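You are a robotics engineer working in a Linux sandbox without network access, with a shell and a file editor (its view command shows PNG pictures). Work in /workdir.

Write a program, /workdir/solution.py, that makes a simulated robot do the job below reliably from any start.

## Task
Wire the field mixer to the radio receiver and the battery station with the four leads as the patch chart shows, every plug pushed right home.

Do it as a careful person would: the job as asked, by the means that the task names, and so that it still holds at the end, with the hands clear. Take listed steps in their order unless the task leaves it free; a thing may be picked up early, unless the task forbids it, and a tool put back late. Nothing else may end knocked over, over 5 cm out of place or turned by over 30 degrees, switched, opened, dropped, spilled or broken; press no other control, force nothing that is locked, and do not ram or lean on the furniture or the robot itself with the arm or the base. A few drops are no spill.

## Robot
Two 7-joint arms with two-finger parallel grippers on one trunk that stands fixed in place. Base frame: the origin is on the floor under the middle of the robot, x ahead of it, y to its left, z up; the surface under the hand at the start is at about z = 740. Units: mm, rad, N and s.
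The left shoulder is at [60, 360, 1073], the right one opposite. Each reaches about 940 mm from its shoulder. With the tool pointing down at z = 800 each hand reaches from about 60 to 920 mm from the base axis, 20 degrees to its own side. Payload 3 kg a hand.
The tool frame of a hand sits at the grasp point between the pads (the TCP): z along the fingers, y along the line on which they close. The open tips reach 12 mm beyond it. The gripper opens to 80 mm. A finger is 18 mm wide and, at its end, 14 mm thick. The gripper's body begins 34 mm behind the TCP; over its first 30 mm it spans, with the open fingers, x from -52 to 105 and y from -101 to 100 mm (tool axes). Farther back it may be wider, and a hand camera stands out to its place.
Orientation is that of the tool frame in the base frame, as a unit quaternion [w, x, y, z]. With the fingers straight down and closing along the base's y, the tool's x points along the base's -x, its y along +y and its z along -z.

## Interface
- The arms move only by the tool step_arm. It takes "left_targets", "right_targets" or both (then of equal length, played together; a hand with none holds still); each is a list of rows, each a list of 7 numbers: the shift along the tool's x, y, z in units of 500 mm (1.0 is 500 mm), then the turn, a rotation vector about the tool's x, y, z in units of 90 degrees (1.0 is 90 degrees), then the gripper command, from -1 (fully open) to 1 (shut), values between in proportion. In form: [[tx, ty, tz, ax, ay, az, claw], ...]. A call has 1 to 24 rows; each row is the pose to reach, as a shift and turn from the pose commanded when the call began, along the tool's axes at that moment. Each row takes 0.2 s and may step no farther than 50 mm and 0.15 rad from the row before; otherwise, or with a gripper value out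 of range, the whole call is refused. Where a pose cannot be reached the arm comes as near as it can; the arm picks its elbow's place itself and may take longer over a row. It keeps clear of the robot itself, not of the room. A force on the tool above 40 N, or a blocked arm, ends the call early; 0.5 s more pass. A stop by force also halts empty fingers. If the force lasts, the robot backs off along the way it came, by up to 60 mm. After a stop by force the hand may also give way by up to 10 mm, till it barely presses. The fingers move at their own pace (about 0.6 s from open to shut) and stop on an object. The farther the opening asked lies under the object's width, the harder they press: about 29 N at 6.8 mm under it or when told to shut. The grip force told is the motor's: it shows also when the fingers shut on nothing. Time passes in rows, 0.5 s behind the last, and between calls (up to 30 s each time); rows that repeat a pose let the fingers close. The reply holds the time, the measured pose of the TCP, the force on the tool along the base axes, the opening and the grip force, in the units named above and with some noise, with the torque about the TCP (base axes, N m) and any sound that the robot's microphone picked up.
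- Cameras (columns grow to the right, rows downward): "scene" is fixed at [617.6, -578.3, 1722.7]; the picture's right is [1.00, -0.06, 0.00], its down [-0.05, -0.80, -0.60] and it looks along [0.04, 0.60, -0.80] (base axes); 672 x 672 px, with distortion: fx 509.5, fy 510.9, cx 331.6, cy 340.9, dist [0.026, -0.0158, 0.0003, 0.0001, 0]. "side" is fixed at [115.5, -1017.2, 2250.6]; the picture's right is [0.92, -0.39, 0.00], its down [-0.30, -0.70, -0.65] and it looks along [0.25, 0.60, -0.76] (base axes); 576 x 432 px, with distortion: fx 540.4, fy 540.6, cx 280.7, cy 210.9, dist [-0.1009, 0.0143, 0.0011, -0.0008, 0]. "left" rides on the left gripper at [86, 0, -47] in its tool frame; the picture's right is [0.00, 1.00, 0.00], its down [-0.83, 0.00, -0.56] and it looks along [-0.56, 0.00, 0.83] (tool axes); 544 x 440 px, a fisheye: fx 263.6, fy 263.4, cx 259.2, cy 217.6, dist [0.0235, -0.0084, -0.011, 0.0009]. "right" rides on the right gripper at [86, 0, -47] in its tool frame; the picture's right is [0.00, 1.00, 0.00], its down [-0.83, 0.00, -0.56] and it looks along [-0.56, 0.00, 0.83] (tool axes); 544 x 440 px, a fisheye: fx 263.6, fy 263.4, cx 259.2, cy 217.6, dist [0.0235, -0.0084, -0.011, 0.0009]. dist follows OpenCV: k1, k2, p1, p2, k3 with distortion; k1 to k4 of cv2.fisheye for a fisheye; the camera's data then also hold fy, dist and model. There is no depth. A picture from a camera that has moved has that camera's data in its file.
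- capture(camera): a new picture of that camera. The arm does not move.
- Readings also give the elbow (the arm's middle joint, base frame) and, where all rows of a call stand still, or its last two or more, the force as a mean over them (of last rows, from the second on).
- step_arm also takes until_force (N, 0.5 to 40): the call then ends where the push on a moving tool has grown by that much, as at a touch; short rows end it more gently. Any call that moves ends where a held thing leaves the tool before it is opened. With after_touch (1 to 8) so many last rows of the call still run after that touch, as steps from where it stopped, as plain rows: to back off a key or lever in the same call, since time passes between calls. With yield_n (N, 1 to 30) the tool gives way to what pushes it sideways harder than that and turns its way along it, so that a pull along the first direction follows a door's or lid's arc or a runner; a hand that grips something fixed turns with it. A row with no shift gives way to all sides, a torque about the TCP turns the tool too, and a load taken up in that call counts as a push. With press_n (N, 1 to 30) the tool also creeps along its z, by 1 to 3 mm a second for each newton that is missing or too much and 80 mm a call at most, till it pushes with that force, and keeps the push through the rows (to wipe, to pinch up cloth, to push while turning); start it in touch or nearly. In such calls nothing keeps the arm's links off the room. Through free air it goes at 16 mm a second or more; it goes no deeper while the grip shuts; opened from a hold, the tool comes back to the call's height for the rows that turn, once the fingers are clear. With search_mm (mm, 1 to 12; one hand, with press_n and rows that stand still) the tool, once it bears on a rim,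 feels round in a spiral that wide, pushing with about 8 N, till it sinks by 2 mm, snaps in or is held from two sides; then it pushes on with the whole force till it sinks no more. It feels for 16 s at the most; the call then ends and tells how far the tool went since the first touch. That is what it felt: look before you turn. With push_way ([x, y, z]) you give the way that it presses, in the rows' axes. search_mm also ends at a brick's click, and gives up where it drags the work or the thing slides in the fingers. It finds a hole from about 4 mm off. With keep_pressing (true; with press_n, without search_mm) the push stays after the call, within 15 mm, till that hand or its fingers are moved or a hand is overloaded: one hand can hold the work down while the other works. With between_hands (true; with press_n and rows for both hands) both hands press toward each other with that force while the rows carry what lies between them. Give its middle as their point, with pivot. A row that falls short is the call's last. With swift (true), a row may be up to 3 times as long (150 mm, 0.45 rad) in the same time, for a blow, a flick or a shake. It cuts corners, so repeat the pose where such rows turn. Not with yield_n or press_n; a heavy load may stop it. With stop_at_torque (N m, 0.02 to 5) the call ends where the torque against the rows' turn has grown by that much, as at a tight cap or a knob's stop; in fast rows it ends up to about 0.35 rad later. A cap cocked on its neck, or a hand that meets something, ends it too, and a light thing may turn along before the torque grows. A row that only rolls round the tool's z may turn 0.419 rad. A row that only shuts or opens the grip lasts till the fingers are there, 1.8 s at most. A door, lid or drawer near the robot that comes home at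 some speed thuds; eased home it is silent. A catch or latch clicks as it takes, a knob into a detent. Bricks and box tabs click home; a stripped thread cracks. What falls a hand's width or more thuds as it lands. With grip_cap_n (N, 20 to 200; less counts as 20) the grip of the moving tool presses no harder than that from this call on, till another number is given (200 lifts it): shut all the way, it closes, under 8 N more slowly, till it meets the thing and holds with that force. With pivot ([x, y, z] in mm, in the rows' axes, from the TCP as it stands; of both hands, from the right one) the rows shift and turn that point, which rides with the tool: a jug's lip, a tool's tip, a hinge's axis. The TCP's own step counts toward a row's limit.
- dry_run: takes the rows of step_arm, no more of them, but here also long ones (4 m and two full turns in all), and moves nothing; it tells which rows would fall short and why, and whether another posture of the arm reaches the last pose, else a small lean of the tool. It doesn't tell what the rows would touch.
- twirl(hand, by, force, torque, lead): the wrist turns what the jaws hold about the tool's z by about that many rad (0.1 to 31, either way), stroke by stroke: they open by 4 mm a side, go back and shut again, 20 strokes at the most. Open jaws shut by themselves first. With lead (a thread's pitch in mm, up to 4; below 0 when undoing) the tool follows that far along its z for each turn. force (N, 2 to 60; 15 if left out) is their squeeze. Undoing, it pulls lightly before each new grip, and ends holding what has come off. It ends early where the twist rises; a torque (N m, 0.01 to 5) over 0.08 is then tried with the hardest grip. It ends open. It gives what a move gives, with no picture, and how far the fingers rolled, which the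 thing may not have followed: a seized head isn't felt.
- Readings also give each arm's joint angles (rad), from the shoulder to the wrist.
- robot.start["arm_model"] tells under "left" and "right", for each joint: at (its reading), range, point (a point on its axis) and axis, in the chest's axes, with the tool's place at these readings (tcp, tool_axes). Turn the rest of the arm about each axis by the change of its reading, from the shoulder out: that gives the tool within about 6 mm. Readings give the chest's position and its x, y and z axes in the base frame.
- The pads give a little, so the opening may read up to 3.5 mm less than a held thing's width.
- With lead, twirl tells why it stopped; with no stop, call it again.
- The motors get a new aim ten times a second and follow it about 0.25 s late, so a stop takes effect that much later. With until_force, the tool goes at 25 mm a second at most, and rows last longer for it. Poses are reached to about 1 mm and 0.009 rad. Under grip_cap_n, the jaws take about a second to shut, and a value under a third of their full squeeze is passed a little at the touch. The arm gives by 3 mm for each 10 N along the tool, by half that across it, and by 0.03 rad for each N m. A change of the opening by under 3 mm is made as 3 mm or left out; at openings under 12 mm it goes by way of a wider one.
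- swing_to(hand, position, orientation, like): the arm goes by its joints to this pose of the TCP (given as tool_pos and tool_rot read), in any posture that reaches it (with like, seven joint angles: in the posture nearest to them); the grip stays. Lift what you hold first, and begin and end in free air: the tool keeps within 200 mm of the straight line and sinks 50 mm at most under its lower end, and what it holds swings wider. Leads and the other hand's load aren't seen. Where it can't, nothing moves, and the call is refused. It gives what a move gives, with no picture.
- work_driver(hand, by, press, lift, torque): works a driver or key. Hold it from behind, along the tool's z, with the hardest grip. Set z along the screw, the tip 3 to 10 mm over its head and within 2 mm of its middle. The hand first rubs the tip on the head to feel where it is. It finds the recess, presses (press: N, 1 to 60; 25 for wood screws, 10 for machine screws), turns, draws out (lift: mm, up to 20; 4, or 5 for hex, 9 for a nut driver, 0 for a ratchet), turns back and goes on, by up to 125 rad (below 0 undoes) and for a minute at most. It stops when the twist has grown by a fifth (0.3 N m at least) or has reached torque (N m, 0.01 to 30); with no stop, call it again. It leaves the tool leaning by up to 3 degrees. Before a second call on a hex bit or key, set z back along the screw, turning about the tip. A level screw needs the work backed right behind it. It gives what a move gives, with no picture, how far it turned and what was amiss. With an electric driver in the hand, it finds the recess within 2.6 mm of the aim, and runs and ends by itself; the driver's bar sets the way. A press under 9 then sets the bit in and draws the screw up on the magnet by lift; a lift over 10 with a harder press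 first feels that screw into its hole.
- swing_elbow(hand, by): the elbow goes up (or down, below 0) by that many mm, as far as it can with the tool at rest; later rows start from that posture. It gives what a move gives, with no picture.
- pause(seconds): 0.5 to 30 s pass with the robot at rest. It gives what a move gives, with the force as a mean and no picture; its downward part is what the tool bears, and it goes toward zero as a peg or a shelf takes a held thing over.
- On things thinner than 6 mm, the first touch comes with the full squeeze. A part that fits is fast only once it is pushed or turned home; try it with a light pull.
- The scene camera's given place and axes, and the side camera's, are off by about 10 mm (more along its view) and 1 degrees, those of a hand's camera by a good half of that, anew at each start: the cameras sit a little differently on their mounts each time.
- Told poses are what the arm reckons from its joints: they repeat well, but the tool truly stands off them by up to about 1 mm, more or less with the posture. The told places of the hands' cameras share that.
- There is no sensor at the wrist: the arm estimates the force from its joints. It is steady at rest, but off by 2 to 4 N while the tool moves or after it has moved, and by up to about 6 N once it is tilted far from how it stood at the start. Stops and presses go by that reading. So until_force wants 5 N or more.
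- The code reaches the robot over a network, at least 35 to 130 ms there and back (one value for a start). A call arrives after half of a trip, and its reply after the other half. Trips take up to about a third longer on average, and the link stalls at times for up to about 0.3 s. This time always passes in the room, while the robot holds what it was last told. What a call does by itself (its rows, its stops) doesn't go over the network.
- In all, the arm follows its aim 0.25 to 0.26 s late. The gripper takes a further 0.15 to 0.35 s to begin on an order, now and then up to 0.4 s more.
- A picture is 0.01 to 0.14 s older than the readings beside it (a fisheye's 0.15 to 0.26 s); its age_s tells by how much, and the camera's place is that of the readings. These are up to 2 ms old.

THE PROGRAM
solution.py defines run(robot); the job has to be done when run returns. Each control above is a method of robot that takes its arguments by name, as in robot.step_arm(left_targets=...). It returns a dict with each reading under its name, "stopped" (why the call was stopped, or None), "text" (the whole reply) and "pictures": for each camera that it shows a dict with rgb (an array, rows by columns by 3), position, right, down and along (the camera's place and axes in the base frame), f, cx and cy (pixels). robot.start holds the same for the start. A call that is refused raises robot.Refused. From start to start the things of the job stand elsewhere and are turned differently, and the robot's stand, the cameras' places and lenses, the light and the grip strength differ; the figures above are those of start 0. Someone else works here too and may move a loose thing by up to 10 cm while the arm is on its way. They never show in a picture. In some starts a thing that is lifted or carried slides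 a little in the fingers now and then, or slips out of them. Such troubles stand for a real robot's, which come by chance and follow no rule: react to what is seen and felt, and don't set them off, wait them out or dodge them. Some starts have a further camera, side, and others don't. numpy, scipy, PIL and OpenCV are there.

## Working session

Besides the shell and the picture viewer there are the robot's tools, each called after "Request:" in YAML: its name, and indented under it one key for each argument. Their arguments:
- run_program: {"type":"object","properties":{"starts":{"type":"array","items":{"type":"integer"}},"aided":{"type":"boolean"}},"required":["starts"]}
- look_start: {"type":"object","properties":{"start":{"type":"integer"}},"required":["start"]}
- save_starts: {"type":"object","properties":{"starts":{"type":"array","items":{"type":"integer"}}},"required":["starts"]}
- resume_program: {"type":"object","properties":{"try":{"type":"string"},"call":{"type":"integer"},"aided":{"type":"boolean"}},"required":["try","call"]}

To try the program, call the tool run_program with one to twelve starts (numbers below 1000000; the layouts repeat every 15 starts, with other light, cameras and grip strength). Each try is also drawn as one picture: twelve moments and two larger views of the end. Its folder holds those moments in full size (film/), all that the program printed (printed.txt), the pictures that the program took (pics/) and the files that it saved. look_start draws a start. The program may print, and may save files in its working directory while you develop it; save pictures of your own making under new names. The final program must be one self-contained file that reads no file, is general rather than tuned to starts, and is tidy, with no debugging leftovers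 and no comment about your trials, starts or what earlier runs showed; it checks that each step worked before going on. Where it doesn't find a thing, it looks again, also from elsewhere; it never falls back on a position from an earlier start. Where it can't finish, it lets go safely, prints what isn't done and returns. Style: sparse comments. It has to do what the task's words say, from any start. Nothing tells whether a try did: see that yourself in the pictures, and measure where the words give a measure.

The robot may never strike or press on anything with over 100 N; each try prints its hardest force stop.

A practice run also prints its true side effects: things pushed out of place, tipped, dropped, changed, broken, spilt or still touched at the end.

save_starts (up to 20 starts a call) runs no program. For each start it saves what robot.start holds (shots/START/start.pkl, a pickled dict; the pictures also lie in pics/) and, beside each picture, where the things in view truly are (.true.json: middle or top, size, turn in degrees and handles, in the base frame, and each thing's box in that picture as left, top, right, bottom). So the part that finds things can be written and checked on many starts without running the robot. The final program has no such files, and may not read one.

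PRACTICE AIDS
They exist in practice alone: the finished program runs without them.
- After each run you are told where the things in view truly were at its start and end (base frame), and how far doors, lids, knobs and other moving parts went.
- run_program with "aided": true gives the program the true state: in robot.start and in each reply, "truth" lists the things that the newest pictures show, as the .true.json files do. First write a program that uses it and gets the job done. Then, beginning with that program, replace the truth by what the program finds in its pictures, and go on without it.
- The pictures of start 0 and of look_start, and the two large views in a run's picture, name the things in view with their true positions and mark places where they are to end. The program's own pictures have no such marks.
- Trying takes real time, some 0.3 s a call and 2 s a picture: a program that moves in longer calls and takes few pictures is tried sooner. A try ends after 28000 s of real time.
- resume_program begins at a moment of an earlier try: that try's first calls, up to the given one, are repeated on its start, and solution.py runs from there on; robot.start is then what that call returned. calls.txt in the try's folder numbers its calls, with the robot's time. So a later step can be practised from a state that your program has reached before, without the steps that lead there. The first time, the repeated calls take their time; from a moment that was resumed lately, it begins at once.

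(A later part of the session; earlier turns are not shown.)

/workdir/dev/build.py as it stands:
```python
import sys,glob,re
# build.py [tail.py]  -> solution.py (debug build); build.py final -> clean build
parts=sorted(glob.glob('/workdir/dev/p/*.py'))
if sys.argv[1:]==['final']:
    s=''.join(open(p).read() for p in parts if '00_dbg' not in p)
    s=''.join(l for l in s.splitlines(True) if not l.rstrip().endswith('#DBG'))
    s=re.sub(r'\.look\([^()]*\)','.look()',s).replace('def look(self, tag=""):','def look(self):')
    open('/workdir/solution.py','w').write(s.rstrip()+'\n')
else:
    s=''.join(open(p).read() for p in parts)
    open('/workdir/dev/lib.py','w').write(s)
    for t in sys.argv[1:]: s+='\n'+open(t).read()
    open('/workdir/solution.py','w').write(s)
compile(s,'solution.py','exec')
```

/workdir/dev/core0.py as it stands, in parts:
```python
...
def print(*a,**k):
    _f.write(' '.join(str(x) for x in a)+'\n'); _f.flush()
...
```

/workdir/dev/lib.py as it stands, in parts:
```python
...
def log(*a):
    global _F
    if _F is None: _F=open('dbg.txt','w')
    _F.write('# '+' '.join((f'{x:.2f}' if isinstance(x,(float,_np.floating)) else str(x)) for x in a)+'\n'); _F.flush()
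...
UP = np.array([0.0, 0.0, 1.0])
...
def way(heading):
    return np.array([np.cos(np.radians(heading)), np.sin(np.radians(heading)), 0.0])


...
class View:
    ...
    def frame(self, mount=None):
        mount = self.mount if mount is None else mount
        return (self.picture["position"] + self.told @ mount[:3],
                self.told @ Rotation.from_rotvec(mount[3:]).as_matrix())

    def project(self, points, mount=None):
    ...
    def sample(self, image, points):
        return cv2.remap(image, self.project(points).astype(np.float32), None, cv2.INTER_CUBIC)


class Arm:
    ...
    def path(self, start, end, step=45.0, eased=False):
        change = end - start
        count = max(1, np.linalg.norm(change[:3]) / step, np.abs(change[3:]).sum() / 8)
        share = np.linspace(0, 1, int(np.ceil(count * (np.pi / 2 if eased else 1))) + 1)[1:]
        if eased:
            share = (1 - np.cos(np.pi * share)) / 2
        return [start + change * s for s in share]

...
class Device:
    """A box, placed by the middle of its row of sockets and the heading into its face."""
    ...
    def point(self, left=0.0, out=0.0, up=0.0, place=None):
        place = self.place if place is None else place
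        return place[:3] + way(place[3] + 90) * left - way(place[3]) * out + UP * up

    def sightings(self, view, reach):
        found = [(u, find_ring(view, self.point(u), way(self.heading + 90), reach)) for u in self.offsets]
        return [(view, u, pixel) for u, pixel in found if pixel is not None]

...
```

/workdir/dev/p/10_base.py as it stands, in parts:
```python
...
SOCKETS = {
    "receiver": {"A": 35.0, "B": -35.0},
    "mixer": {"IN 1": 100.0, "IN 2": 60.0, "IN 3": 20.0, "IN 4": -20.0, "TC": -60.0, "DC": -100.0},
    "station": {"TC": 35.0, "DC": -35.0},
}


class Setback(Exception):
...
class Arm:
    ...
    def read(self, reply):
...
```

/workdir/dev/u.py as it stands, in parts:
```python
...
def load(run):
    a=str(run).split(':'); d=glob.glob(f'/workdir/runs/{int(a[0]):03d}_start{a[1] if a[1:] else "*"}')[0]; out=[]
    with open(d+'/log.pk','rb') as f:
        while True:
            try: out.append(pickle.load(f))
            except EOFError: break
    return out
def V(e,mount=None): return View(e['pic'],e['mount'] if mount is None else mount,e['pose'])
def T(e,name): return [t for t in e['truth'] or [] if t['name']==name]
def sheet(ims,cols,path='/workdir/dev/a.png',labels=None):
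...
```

View /workdir/dev/a.png

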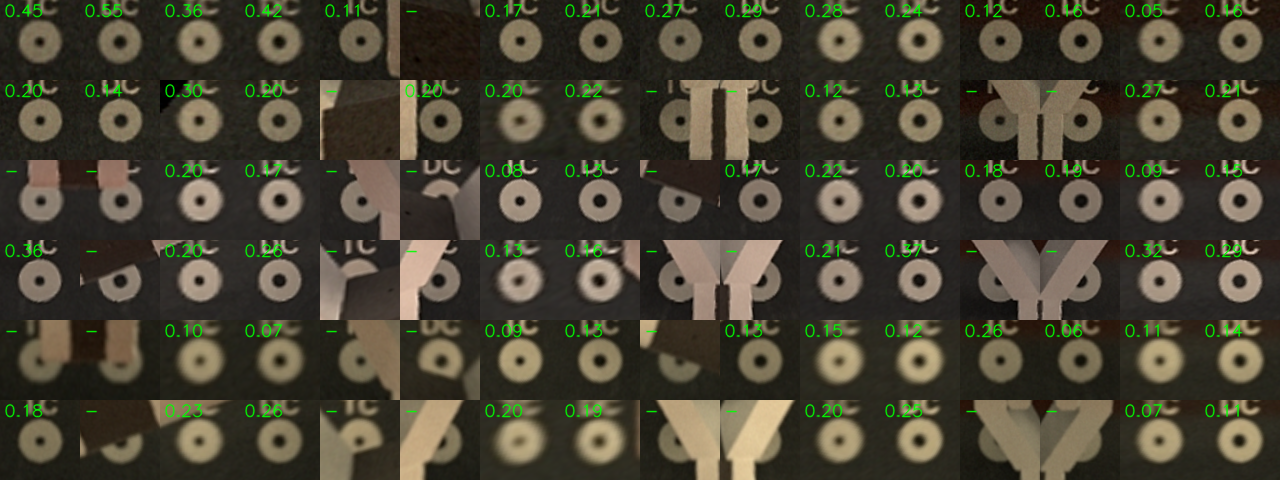

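```bash
cd /workdir; cat > /tmp/a.py <<'E'
import sys; sys.path.insert(0,'dev')
from u import *
ims=[];lab=[]
for s in (16,18,20,24,27,29):
    L=load(f'10:{s}'); e=L[12]; v=V(e); t=T(e,'patch chart')[0]; print(t, v.frame()[0])
    c=np.array(t['centre'])+[-10,0,0]; a=way(t['yaw']); up=UP*np.cos(.33)+way(t['yaw']+90)*np.sin(.33)
    im=v.sample(v.rgb,c+np.arange(-200,200,.5)[None,:,None]*a-np.arange(-150,60,.5)[:,None,None]*up)
    ims.append(im); lab.append(s)
sheet(ims,2,labels=lab)
E
python /tmp/a.py
```

```text
{'name': 'patch chart', 'centre': [1023.0, 240.0, 873.0], 'size': [420.0, 193.0, 265.0], 'yaw': -89.0, 'tilt': 0, 'foot_top_z': [740.0, 1005.0]} [ 663.53  210.66 1014.36]
{'name': 'patch chart', 'centre': [973.0, 291.0, 873.0], 'size': [420.0, 193.0, 265.0], 'yaw': -90.0, 'tilt': 0, 'foot_top_z': [740.0, 1005.0]} [ 630.59  289.72 1017.59]
{'name': 'patch chart', 'centre': [970.0, 231.0, 873.0], 'size': [420.0, 193.0, 265.0], 'yaw': -88.0, 'tilt': 0, 'foot_top_z': [740.0, 1005.0]} [ 612.18  266.66 1014.12]
{'name': 'patch chart', 'centre': [1021.0, 211.0, 873.0], 'size': [420.0, 193.0, 265.0], 'yaw': -89.0, 'tilt': 0, 'foot_top_z': [740.0, 1005.0]} [ 694.61  228.55 1017.03]
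{'name': 'patch chart', 'centre': [960.0, 330.0, 873.0], 'size': [420.0, 193.0, 265.0], 'yaw': -92.0, 'tilt': 0, 'foot_top_z': [740.0, 1005.0]} [ 610.51  297.69 1013.72]
{'name': 'patch chart', 'centre': [969.0, 196.0, 873.0], 'size': [420.0, 193.0, 265.0], 'yaw': -91.0, 'tilt': 0, 'foot_top_z': [740.0, 1005.0]} [ 606.56  245.96 1022.99]
```

View /workdir/dev/a.png

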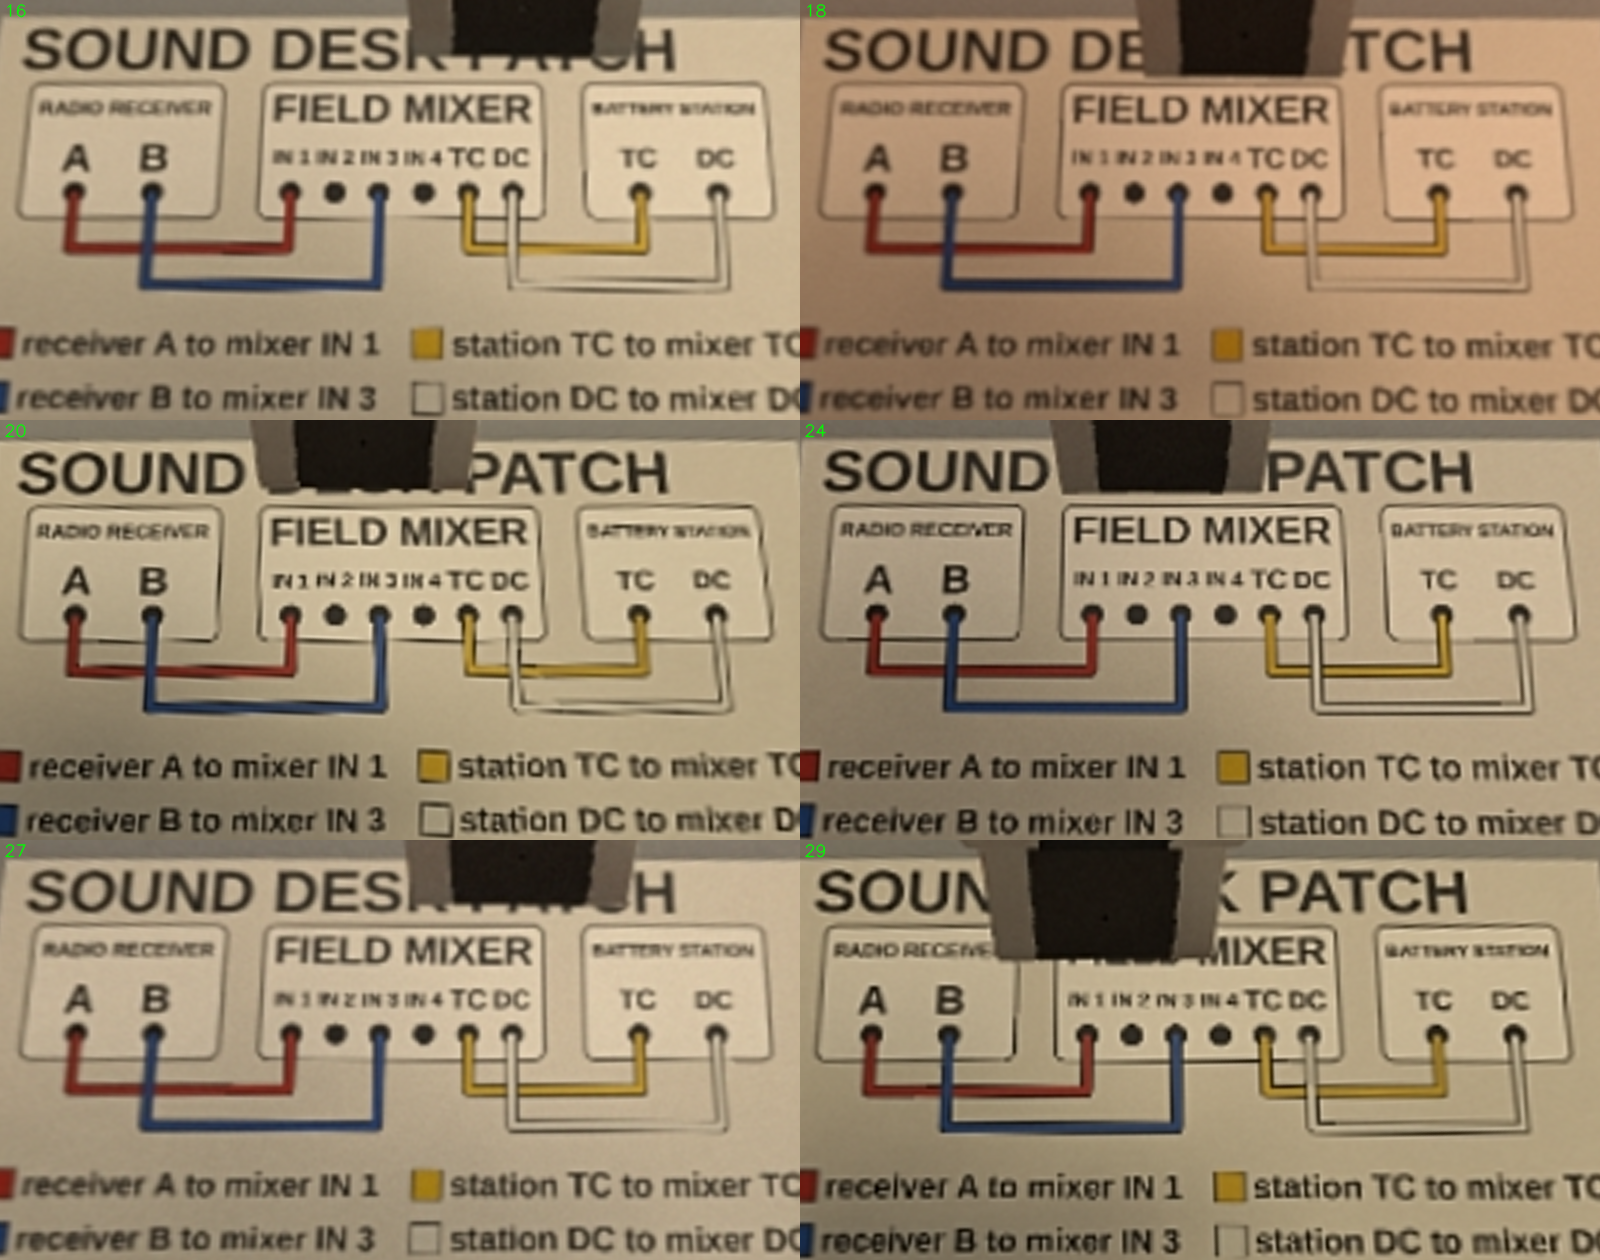

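```bash
cd /workdir; cat > dev/p/30_chart.py <<'E'
def read_chart(view, mixer):
    """The sockets that the chart's coloured lines join, as {colour: [(device, socket), ...]}, or None."""
    names = [(device, socket) for device in SOCKETS for socket in SOCKETS[device]]
    drawn = -np.array([DEVICE_OFFSETS[device] + SOCKETS[device][socket] for device, socket in names])
    share = (drawn - drawn[0]) / (drawn[-1] - drawn[0])
    slope = UP * 0.9 + way(mixer.heading) * 0.44
    sheet = view.sample(view.rgb, mixer.point(0, -290, 130)
                        - np.arange(-380, 380, 0.8)[None, :, None] * way(mixer.heading + 90)
                        - np.arange(-130, 130, 0.8)[:, None, None] * slope)
    sheet = cv2.GaussianBlur(sheet, (0, 0), 0.8)
    paper = cv2.GaussianBlur(cv2.morphologyEx(sheet, cv2.MORPH_CLOSE, np.ones((31, 31))), (0, 0), 6)
    tint = sheet / np.maximum(paper, 10)
    ink = (1 - tint.max(2)) * (paper.mean(2) > 0.5 * paper.mean(2).max())
    blobs = cv2.GaussianBlur(ink, (0, 0), 3.5) - cv2.GaussianBlur(ink, (0, 0), 9)
    nearby = ndimage.maximum_filter(blobs, 7)
    peaks = np.argwhere((blobs == nearby) & (blobs > 0.08))[:, ::-1].astype(float)

    def at(image, points):
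        return ndimage.map_coordinates(image, [points[..., 1], points[..., 0]], order=1)

    first, last = (peaks[k] for k in np.nonzero(
        (np.abs(peaks[None, :, 0] - peaks[:, None, 0] - 420) < 150)
        & (np.abs(peaks[None, :, 1] - peaks[:, None, 1]) < 45)))
    rows = np.concatenate([first[:, None] + (share + skew * share * (1 - share))[:, None] * (last - first)[:, None]
                           for skew in np.arange(-0.2, 0.21, 0.04)])
    gaps = (rows[:, 1:] + rows[:, :-1]) / 2
    scores = np.minimum(at(nearby, rows), 0.25).mean(1) - np.maximum(at(ink, gaps), 0).mean(1)
    for row in rows[np.argsort(-scores)[:5]]:
        dots = peaks[np.linalg.norm(row[:, None] - peaks[None], axis=2).argmin(1)]
        right = (dots[7] - dots[2]) / 5
        stub = (np.arange(-0.26, 0.27, 0.04)[:, None, None] * right
                + np.arange(0.74, 0.99, 0.04)[None, :, None] * [-right[1], right[0]])
        r, g, b = (at(tint[..., c], dots[:, None, None] + stub).mean(2) for c in range(3))
        marks = {"red": (r - g).max(1), "blue": (b - r).max(1), "yellow": (g - b).max(1)}
        marks["white"] = np.where(np.max(list(marks.values()), 0) < 0.15, 3 * np.ptp(r + g + b, axis=1) / 3, 0)
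        wiring = {}
        for colour, mark in marks.items():
            order = np.argsort(-mark)
            ends = [names[k] for k in sorted(order[:2])]
            if mark[order[1]] > max(0.15, 1.6 * mark[order[2]]) and [d for d, _ in ends].count("mixer") == 1:
                wiring[colour] = ends
        log("chart", scores.max(), {k: v.round(2) for k, v in marks.items()})  #DBG
        if len({end for ends in wiring.values() for end in ends}) == 8:
            return wiring
    return None


E
python - <<'E'
s=open('/workdir/dev/p/10_base.py').read()
s=s.replace('''    "station": {"TC": 35.0, "DC": -35.0},
}
''','''    "station": {"TC": 35.0, "DC": -35.0},
}
DEVICE_OFFSETS = {"receiver": 260.0, "mixer": 0.0, "station": -250.0}
''')
open('/workdir/dev/p/10_base.py','w').write(s)
E
python dev/build.py; cat > /tmp/a.py <<'E'
import sys; sys.path.insert(0,'dev')
from u import *
import re,time
for s in (16,18,20,24,27,29):
    L=load(f'10:{s}')
    l=[x for x in open(f'runs/010_start{s}/dbg.txt') if x.startswith('# cal left')][0]
    m=Device('mixer',[float(x) for x in re.findall(r'\[([^\]]*)\]',l)[3].split()[:4]])
    for k in (11,12):
        t=time.time(); w=read_chart(V(L[k]),m); print(s,k,w and {c:[x[1] for x in e] for c,e in w.items()},round(time.time()-t,2))
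E
python /tmp/a.py | cut -c1-400
```

```text
# chart 0.21 {'red': array([ 0.28, -0.02,  0.29,  0.01, -0.01,  0.01,  0.07,  0.01,  0.09,  0.01], dtype=float32), 'blue': array([-0.02,  0.23, -0.01, -0.01,  0.24, -0.  , -0.  , -0.  , -0.01,  0.01], dtype=float32), 'yellow': array([ 0.05, -0.02,  0.04,  0.01, -0.02,  0.  ,  0.28,  0.02,  0.28,  0.02], dtype=float32), 'white': array([0.  , 0.  , 0.  , 0.03, 0.  , 0.02, 0.  , 0.54, 0.  , 0.63], dt
16 11 {'red': ['A', 'IN 1'], 'blue': ['B', 'IN 3'], 'yellow': ['TC', 'TC'], 'white': ['DC', 'DC']} 0.17
# chart 0.23 {'red': array([ 0.32, -0.  ,  0.36,  0.01,  0.  ,  0.  ,  0.1 ,  0.02,  0.1 ,  0.01], dtype=float32), 'blue': array([-0.02,  0.28, -0.01, -0.02,  0.34, -0.01, -0.  ,  0.03, -0.  ,  0.01], dtype=float32), 'yellow': array([ 0.05, -0.01,  0.04,  0.02,  0.01,  0.01,  0.39,  0.03,  0.38,  0.02], dtype=float32), 'white': array([0.  , 0.  , 0.  , 0.03, 0.  , 0.02, 0.  , 1.14, 0.  , 0.75], dt
16 12 {'red': ['A', 'IN 1'], 'blue': ['B', 'IN 3'], 'yellow': ['TC', 'TC'], 'white': ['DC', 'DC']} 0.17
# chart 0.22 {'red': array([ 0.27, -0.02,  0.29,  0.01, -0.01,  0.01,  0.1 ,  0.02,  0.1 ,  0.02], dtype=float32), 'blue': array([ 0.01,  0.2 , -0.01, -0.01,  0.16, -0.  , -0.02,  0.  , -0.02,  0.01], dtype=float32), 'yellow': array([ 0.06, -0.02,  0.05,  0.01, -0.01,  0.01,  0.32,  0.03,  0.29,  0.03], dtype=float32), 'white': array([0.  , 0.  , 0.  , 0.01, 0.  , 0.02, 0.  , 0.69, 0.  , 0.47], dt
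18 11 {'red': ['A', 'IN 1'], 'blue': ['B', 'IN 3'], 'yellow': ['TC', 'TC'], 'white': ['DC', 'DC']} 0.1
# chart 0.24 {'red': array([ 0.34, -0.  ,  0.35,  0.01, -0.  ,  0.01,  0.11,  0.02,  0.1 ,  0.02], dtype=float32), 'blue': array([-0.  ,  0.28, -0.  , -0.01,  0.29, -0.  ,  0.  ,  0.01, -0.  ,  0.02], dtype=float32), 'yellow': array([0.06, 0.01, 0.06, 0.02, 0.02, 0.01, 0.36, 0.03, 0.35, 0.03], dtype=float32), 'white': array([0.  , 0.  , 0.  , 0.04, 0.  , 0.02, 0.  , 0.56, 0.  , 0.69], dtype=float3
18 12 {'red': ['A', 'IN 1'], 'blue': ['B', 'IN 3'], 'yellow': ['TC', 'TC'], 'white': ['DC', 'DC']} 0.11
# chart 0.20 {'red': array([ 0.29, -0.03,  0.3 ,  0.01, -0.01,  0.01,  0.1 ,  0.01,  0.09,  0.01], dtype=float32), 'blue': array([-0.  ,  0.23, -0.01, -0.01,  0.26, -0.01, -0.03,  0.01, -0.  ,  0.  ], dtype=float32), 'yellow': array([ 0.05, -0.  ,  0.05,  0.01, -0.01,  0.01,  0.35,  0.03,  0.3 ,  0.03], dtype=float32), 'white': array([0.  , 0.  , 0.  , 0.02, 0.  , 0.04, 0.  , 0.58, 0.  , 0.56], dt
20 11 {'red': ['A', 'IN 1'], 'blue': ['B', 'IN 3'], 'yellow': ['TC', 'TC'], 'white': ['DC', 'DC']} 0.15
# chart 0.22 {'red': array([0.36, 0.  , 0.38, 0.01, 0.  , 0.  , 0.09, 0.02, 0.1 , 0.01], dtype=float32), 'blue': array([-0.  ,  0.34, -0.01, -0.01,  0.33, -0.  , -0.  ,  0.01, -0.01, -0.  ], dtype=float32), 'yellow': array([0.05, 0.02, 0.05, 0.02, 0.01, 0.01, 0.38, 0.06, 0.35, 0.04], dtype=float32), 'white': array([0.  , 0.  , 0.  , 0.02, 0.  , 0.01, 0.  , 1.32, 0.  , 0.91], dtype=float32)}
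20 12 {'red': ['A', 'IN 1'], 'blue': ['B', 'IN 3'], 'yellow': ['TC', 'TC'], 'white': ['DC', 'DC']} 0.14
# chart 0.21 {'red': array([ 0.29, -0.01,  0.3 ,  0.01, -0.01,  0.01,  0.08,  0.01,  0.09,  0.02], dtype=float32), 'blue': array([ 0.01,  0.24, -0.  , -0.01,  0.26, -0.  , -0.  ,  0.02, -0.02, -0.  ], dtype=float32), 'yellow': array([ 0.04,  0.  ,  0.04,  0.01, -0.01,  0.  ,  0.31,  0.02,  0.33,  0.03], dtype=float32), 'white': array([0.  , 0.  , 0.  , 0.03, 0.  , 0.03, 0.  , 0.56, 0.  , 0.74], dt
24 11 {'red': ['A', 'IN 1'], 'blue': ['B', 'IN 3'], 'yellow': ['TC', 'TC'], 'white': ['DC', 'DC']} 0.15
# chart 0.23 {'red': array([0.38, 0.01, 0.41, 0.01, 0.  , 0.01, 0.12, 0.03, 0.09, 0.01], dtype=float32), 'blue': array([-0.  ,  0.34, -0.01, -0.01,  0.35, -0.01, -0.  ,  0.03, -0.01,  0.01], dtype=float32), 'yellow': array([0.06, 0.04, 0.04, 0.02, 0.01, 0.01, 0.4 , 0.06, 0.37, 0.03], dtype=float32), 'white': array([0.  , 0.  , 0.  , 0.03, 0.  , 0.03, 0.  , 1.49, 0.  , 0.78], dtype=float32)}
24 12 {'red': ['A', 'IN 1'], 'blue': ['B', 'IN 3'], 'yellow': ['TC', 'TC'], 'white': ['DC', 'DC']} 0.15
# chart 0.22 {'red': array([ 0.26, -0.01,  0.3 ,  0.  , -0.01,  0.01,  0.09,  0.  ,  0.08,  0.01], dtype=float32), 'blue': array([-0.01,  0.21, -0.03, -0.  ,  0.21,  0.  , -0.04,  0.01, -0.02,  0.  ], dtype=float32), 'yellow': array([ 0.04, -0.01,  0.04,  0.01, -0.01,  0.01,  0.33,  0.01,  0.27,  0.02], dtype=float32), 'white': array([0.  , 0.  , 0.  , 0.03, 0.  , 0.05, 0.  , 0.43, 0.  , 0.41], dt
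27 11 {'red': ['A', 'IN 1'], 'blue': ['B', 'IN 3'], 'yellow': ['TC', 'TC'], 'white': ['DC', 'DC']} 0.13
# chart 0.23 {'red': array([ 0.3 ,  0.  ,  0.36,  0.01, -0.  ,  0.  ,  0.1 ,  0.02,  0.1 ,  0.01], dtype=float32), 'blue': array([-0.01,  0.28, -0.  , -0.  ,  0.32, -0.  , -0.  ,  0.01, -0.01,  0.02], dtype=float32), 'yellow': array([0.04, 0.  , 0.04, 0.01, 0.01, 0.01, 0.37, 0.03, 0.35, 0.03], dtype=float32), 'white': array([0.  , 0.  , 0.  , 0.03, 0.  , 0.03, 0.  , 0.96, 0.  , 0.68], dtype=float3
27 12 {'red': ['A', 'IN 1'], 'blue': ['B', 'IN 3'], 'yellow': ['TC', 'TC'], 'white': ['DC', 'DC']} 0.13
# chart 0.21 {'red': array([ 0.32, -0.01,  0.3 ,  0.  , -0.01,  0.  ,  0.08,  0.02,  0.09,  0.02], dtype=float32), 'blue': array([-0.01,  0.24, -0.  , -0.  ,  0.24, -0.  , -0.02, -0.01, -0.03,  0.  ], dtype=float32), 'yellow': array([ 0.05,  0.01,  0.05,  0.01, -0.02,  0.01,  0.3 ,  0.04,  0.32,  0.05], dtype=float32), 'white': array([0.  , 0.  , 0.  , 0.01, 0.  , 0.01, 0.  , 0.72, 0.  , 0.98], dt
29 11 {'red': ['A', 'IN 1'], 'blue': ['B', 'IN 3'], 'yellow': ['TC', 'TC'], 'white': ['DC', 'DC']} 0.14
# chart 0.22 {'red': array([ 0.37,  0.01,  0.35,  0.01, -0.  ,  0.01,  0.09,  0.02,  0.1 ,  0.02], dtype=float32), 'blue': array([-0.  ,  0.32,  0.01, -0.01,  0.32, -0.01,  0.  , -0.02, -0.02,  0.01], dtype=float32), 'yellow': array([ 0.05,  0.03,  0.05,  0.01, -0.  ,  0.01,  0.36,  0.05,  0.35,  0.04], dtype=float32), 'white': array([0.  , 0.  , 0.  , 0.03, 0.  , 0.03, 0.  , 0.72, 0.  , 0.93], dt
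29 12 {'red': ['A', 'IN 1'], 'blue': ['B', 'IN 3'], 'yellow': ['TC', 'TC'], 'white': ['DC', 'DC']} 0.13
```

```bash
cd /workdir; sed -i '/log("chart"/d' dev/p/30_chart.py; python dev/build.py; cat > /tmp/a.py <<'E'
import sys; sys.path.insert(0,'dev')
from u import *
import re,time
import matplotlib; matplotlib.use('Agg')
E
python /tmp/a.py; cat > dev/col.py <<'E'
import sys; sys.path.insert(0,'/workdir/dev')
from u import *
import re
def calinfo(run,s,side):
    l=[x for x in open(f'/workdir/runs/{run:03d}_start{s}/dbg.txt') if x.startswith('# cal '+side)][0]
    g=[np.array(x.split(),float) for x in re.findall(r'\[([^\]]*)\]',l)[1:]]
    return np.r_[g[0],np.radians(g[1])],g[2]
def ringcol(v,d):
    out=[]
    for _,u,px in d.sightings(v,5):
        an=np.radians(np.arange(0,360,15)); P=d.point(u)+7*(np.cos(an)[:,None]*way(d.heading+90)+np.sin(an)[:,None]*UP)
        out.append(v.sample(v.rgb,P[None])[0].mean(0))
    return np.median(out,0)
if __name__=='__main__':
  ims=[]
  for s in (16,18,20,24,27,29):
    L=load(f'10:{s}')
    for side,kc,kp in (('left',3,1),('right',16,0)):
        m,pl=calinfo(10,s,side)
        w=ringcol(V(L[kc],m),Device('mixer',pl[:4] if side=='left' else pl[4:8]))
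        e=L[kp]; v=V(e,m)
        xs=np.arange(850,350,-1.) if side=='left' else np.arange(1020,520,-1.); ys=np.arange(950,520,-1.) if side=='left' else np.arange(-100,-530,-1.)
        P=np.stack(np.broadcast_arrays(xs[:,None],ys[None],746.),-1)
        im=v.sample(v.rgb,P)/w
        ims.append(im*150)
        txt=''
        for c in ('red','blue','yellow','white'):
            for t in T(e,c+' plug')[:1]:
                q=v.sample(cv2.GaussianBlur(v.rgb,(0,0),1),(np.array(t['centre'])+(way(t['yaw']-90)*(-10 if c in('red','blue') else 0)))[None,None])[0,0]/w
                txt+=f' {c} {q}'
        print(s,side,w.round(),txt)
  sheet(ims,4)
E
python dev/col.py
```

```text
16 left [127. 116.  93.]  red [0.96 0.36 0.35] blue [0.41 0.57 1.03] yellow [0. 0. 0.] white [0. 0. 0.]
16 right [99. 90. 73.]  red [0. 0. 0.] blue [0. 0. 0.] yellow [1.67 1.38 0.36] white [1.79 1.76 1.76]
18 left [133. 110.  86.]  red [0.8  0.24 0.2 ] blue [0.29 0.46 0.88] yellow [0. 0. 0.] white [0. 0. 0.]
18 right [116. 104.  94.]  red [0. 0. 0.] blue [0. 0. 0.] yellow [1.4  1.14 0.17] white [1.63 1.61 1.59]
20 left [128. 118.  94.]  red [0.77 0.27 0.26] blue [0.24 0.4  0.82] yellow [0. 0. 0.] white [0. 0. 0.]
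20 right [99. 90. 69.]  red [0. 0. 0.] blue [0. 0. 0.] yellow [1.85 1.53 0.31] white [2.   1.99 2.03]
24 left [115. 104.  84.]  red [1.04 0.43 0.42] blue [0.45 0.63 1.14] yellow [0. 0. 0.] white [0. 0. 0.]
24 right [112. 103.  84.]  red [0. 0. 0.] blue [0. 0. 0.] yellow [1.54 1.26 0.39] white [1.63 1.61 1.62]
27 left [122. 113.  93.]  red [0.93 0.33 0.31] blue [0.26 0.42 0.84] yellow [0. 0. 0.] white [0. 0. 0.]
27 right [114. 108.  94.]  red [0. 0. 0.] blue [0. 0. 0.] yellow [1.77 1.47 0.38] white [1.88 1.85 1.89]
29 left [123. 113.  89.]  red [0.83 0.33 0.32] blue [0.23 0.38 0.78] yellow [0. 0. 0.] white [0. 0. 0.]
29 right [95. 88. 74.]  red [0. 0. 0.] blue [0. 0. 0.] yellow [1.8  1.52 0.55] white [1.8  1.79 1.79]Traceback (most recent call last):
  File "/tmp/a.py", line 4, in <module>
    import matplotlib; matplotlib.use('Agg')
    ^^^^^^^^^^^^^^^^^
ModuleNotFoundError: No module named 'matplotlib'
```

View /workdir/dev/a.png

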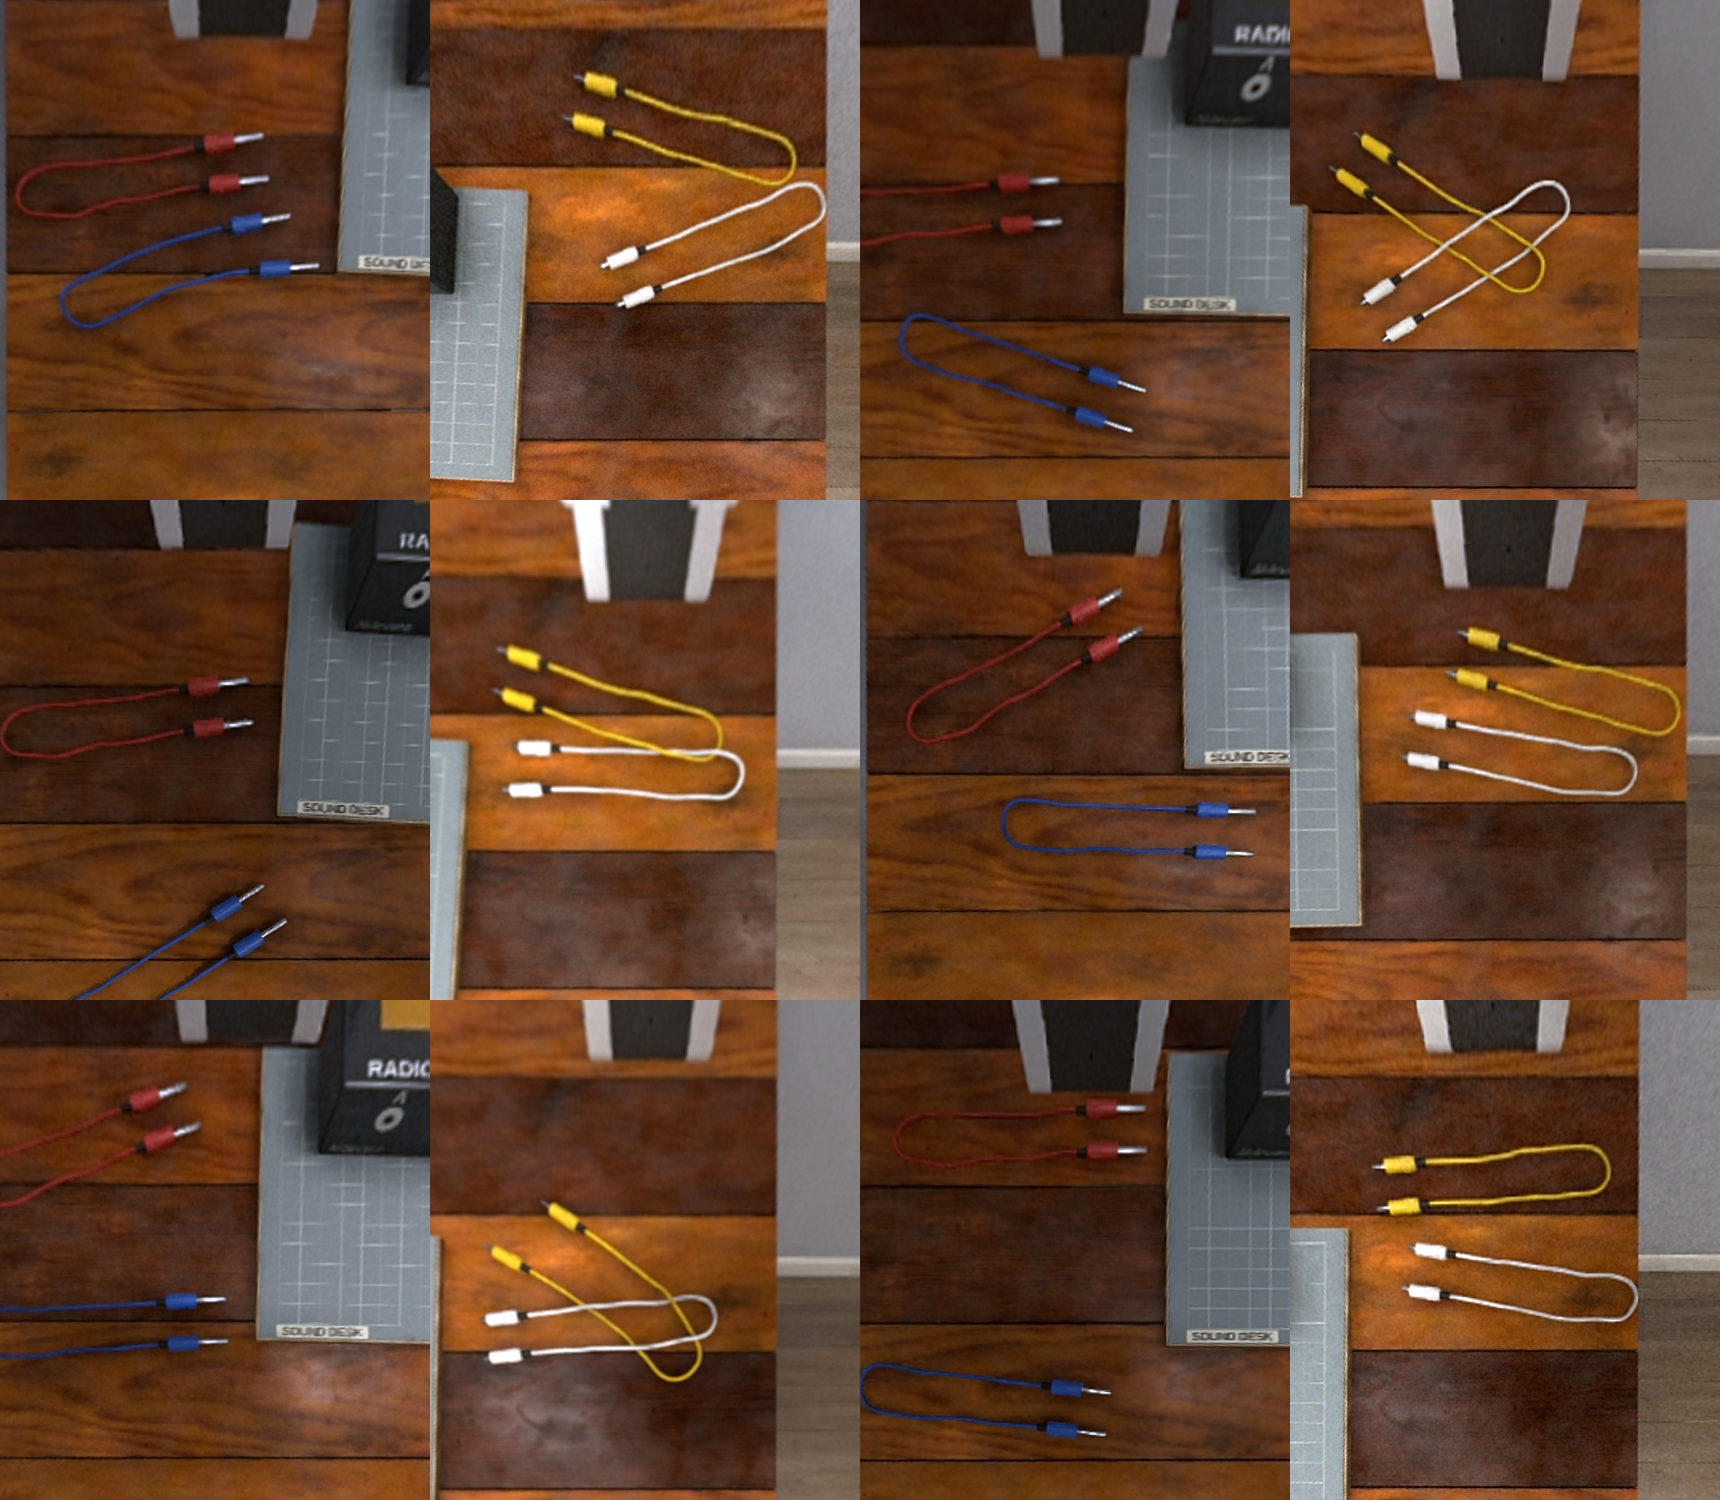

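```bash
cd /workdir; cat > /tmp/a.py <<'E'
import sys; sys.path.insert(0,'dev')
from col import *
ims=[];lab=[]
for s in (16,27):
    L=load(f'10:{s}')
    for k,c in ((14,'red'),(15,'blue'),(25,'yellow'),(26,'white')):
        m,pl=calinfo(10,s,'left' if k<20 else 'right')
        e=L[k]; v=V(e,m); t=min(T(e,c+' plug'),key=lambda t:np.linalg.norm(t['centre']-v.frame()[0]))
        px=v.project(np.array(t['centre'])); x,y=px.astype(int)
        im=np.pad(v.rgb,((100,100),(100,100),(0,0)))[y+100-80:y+100+80,x+100-45:x+100+45][::-1,::-1]
        ims.append(cv2.resize(im*(2.2 if k<20 else 1.5),None,fx=3,fy=3,interpolation=cv2.INTER_CUBIC)); lab.append(c)
L=pickle.load(open('runs/003_start0/log.pkl','rb'))
for k in (11,12,16,18):
    im=L[k]['pic']['rgb'][::-1,::-1][25:185,230:320].astype(np.float32)
    ims.append(cv2.resize(im*2.2,None,fx=3,fy=3,interpolation=cv2.INTER_CUBIC)); lab.append(k)
sheet(ims,6,labels=lab)
E
python /tmp/a.py
```

```text
(no output)
```

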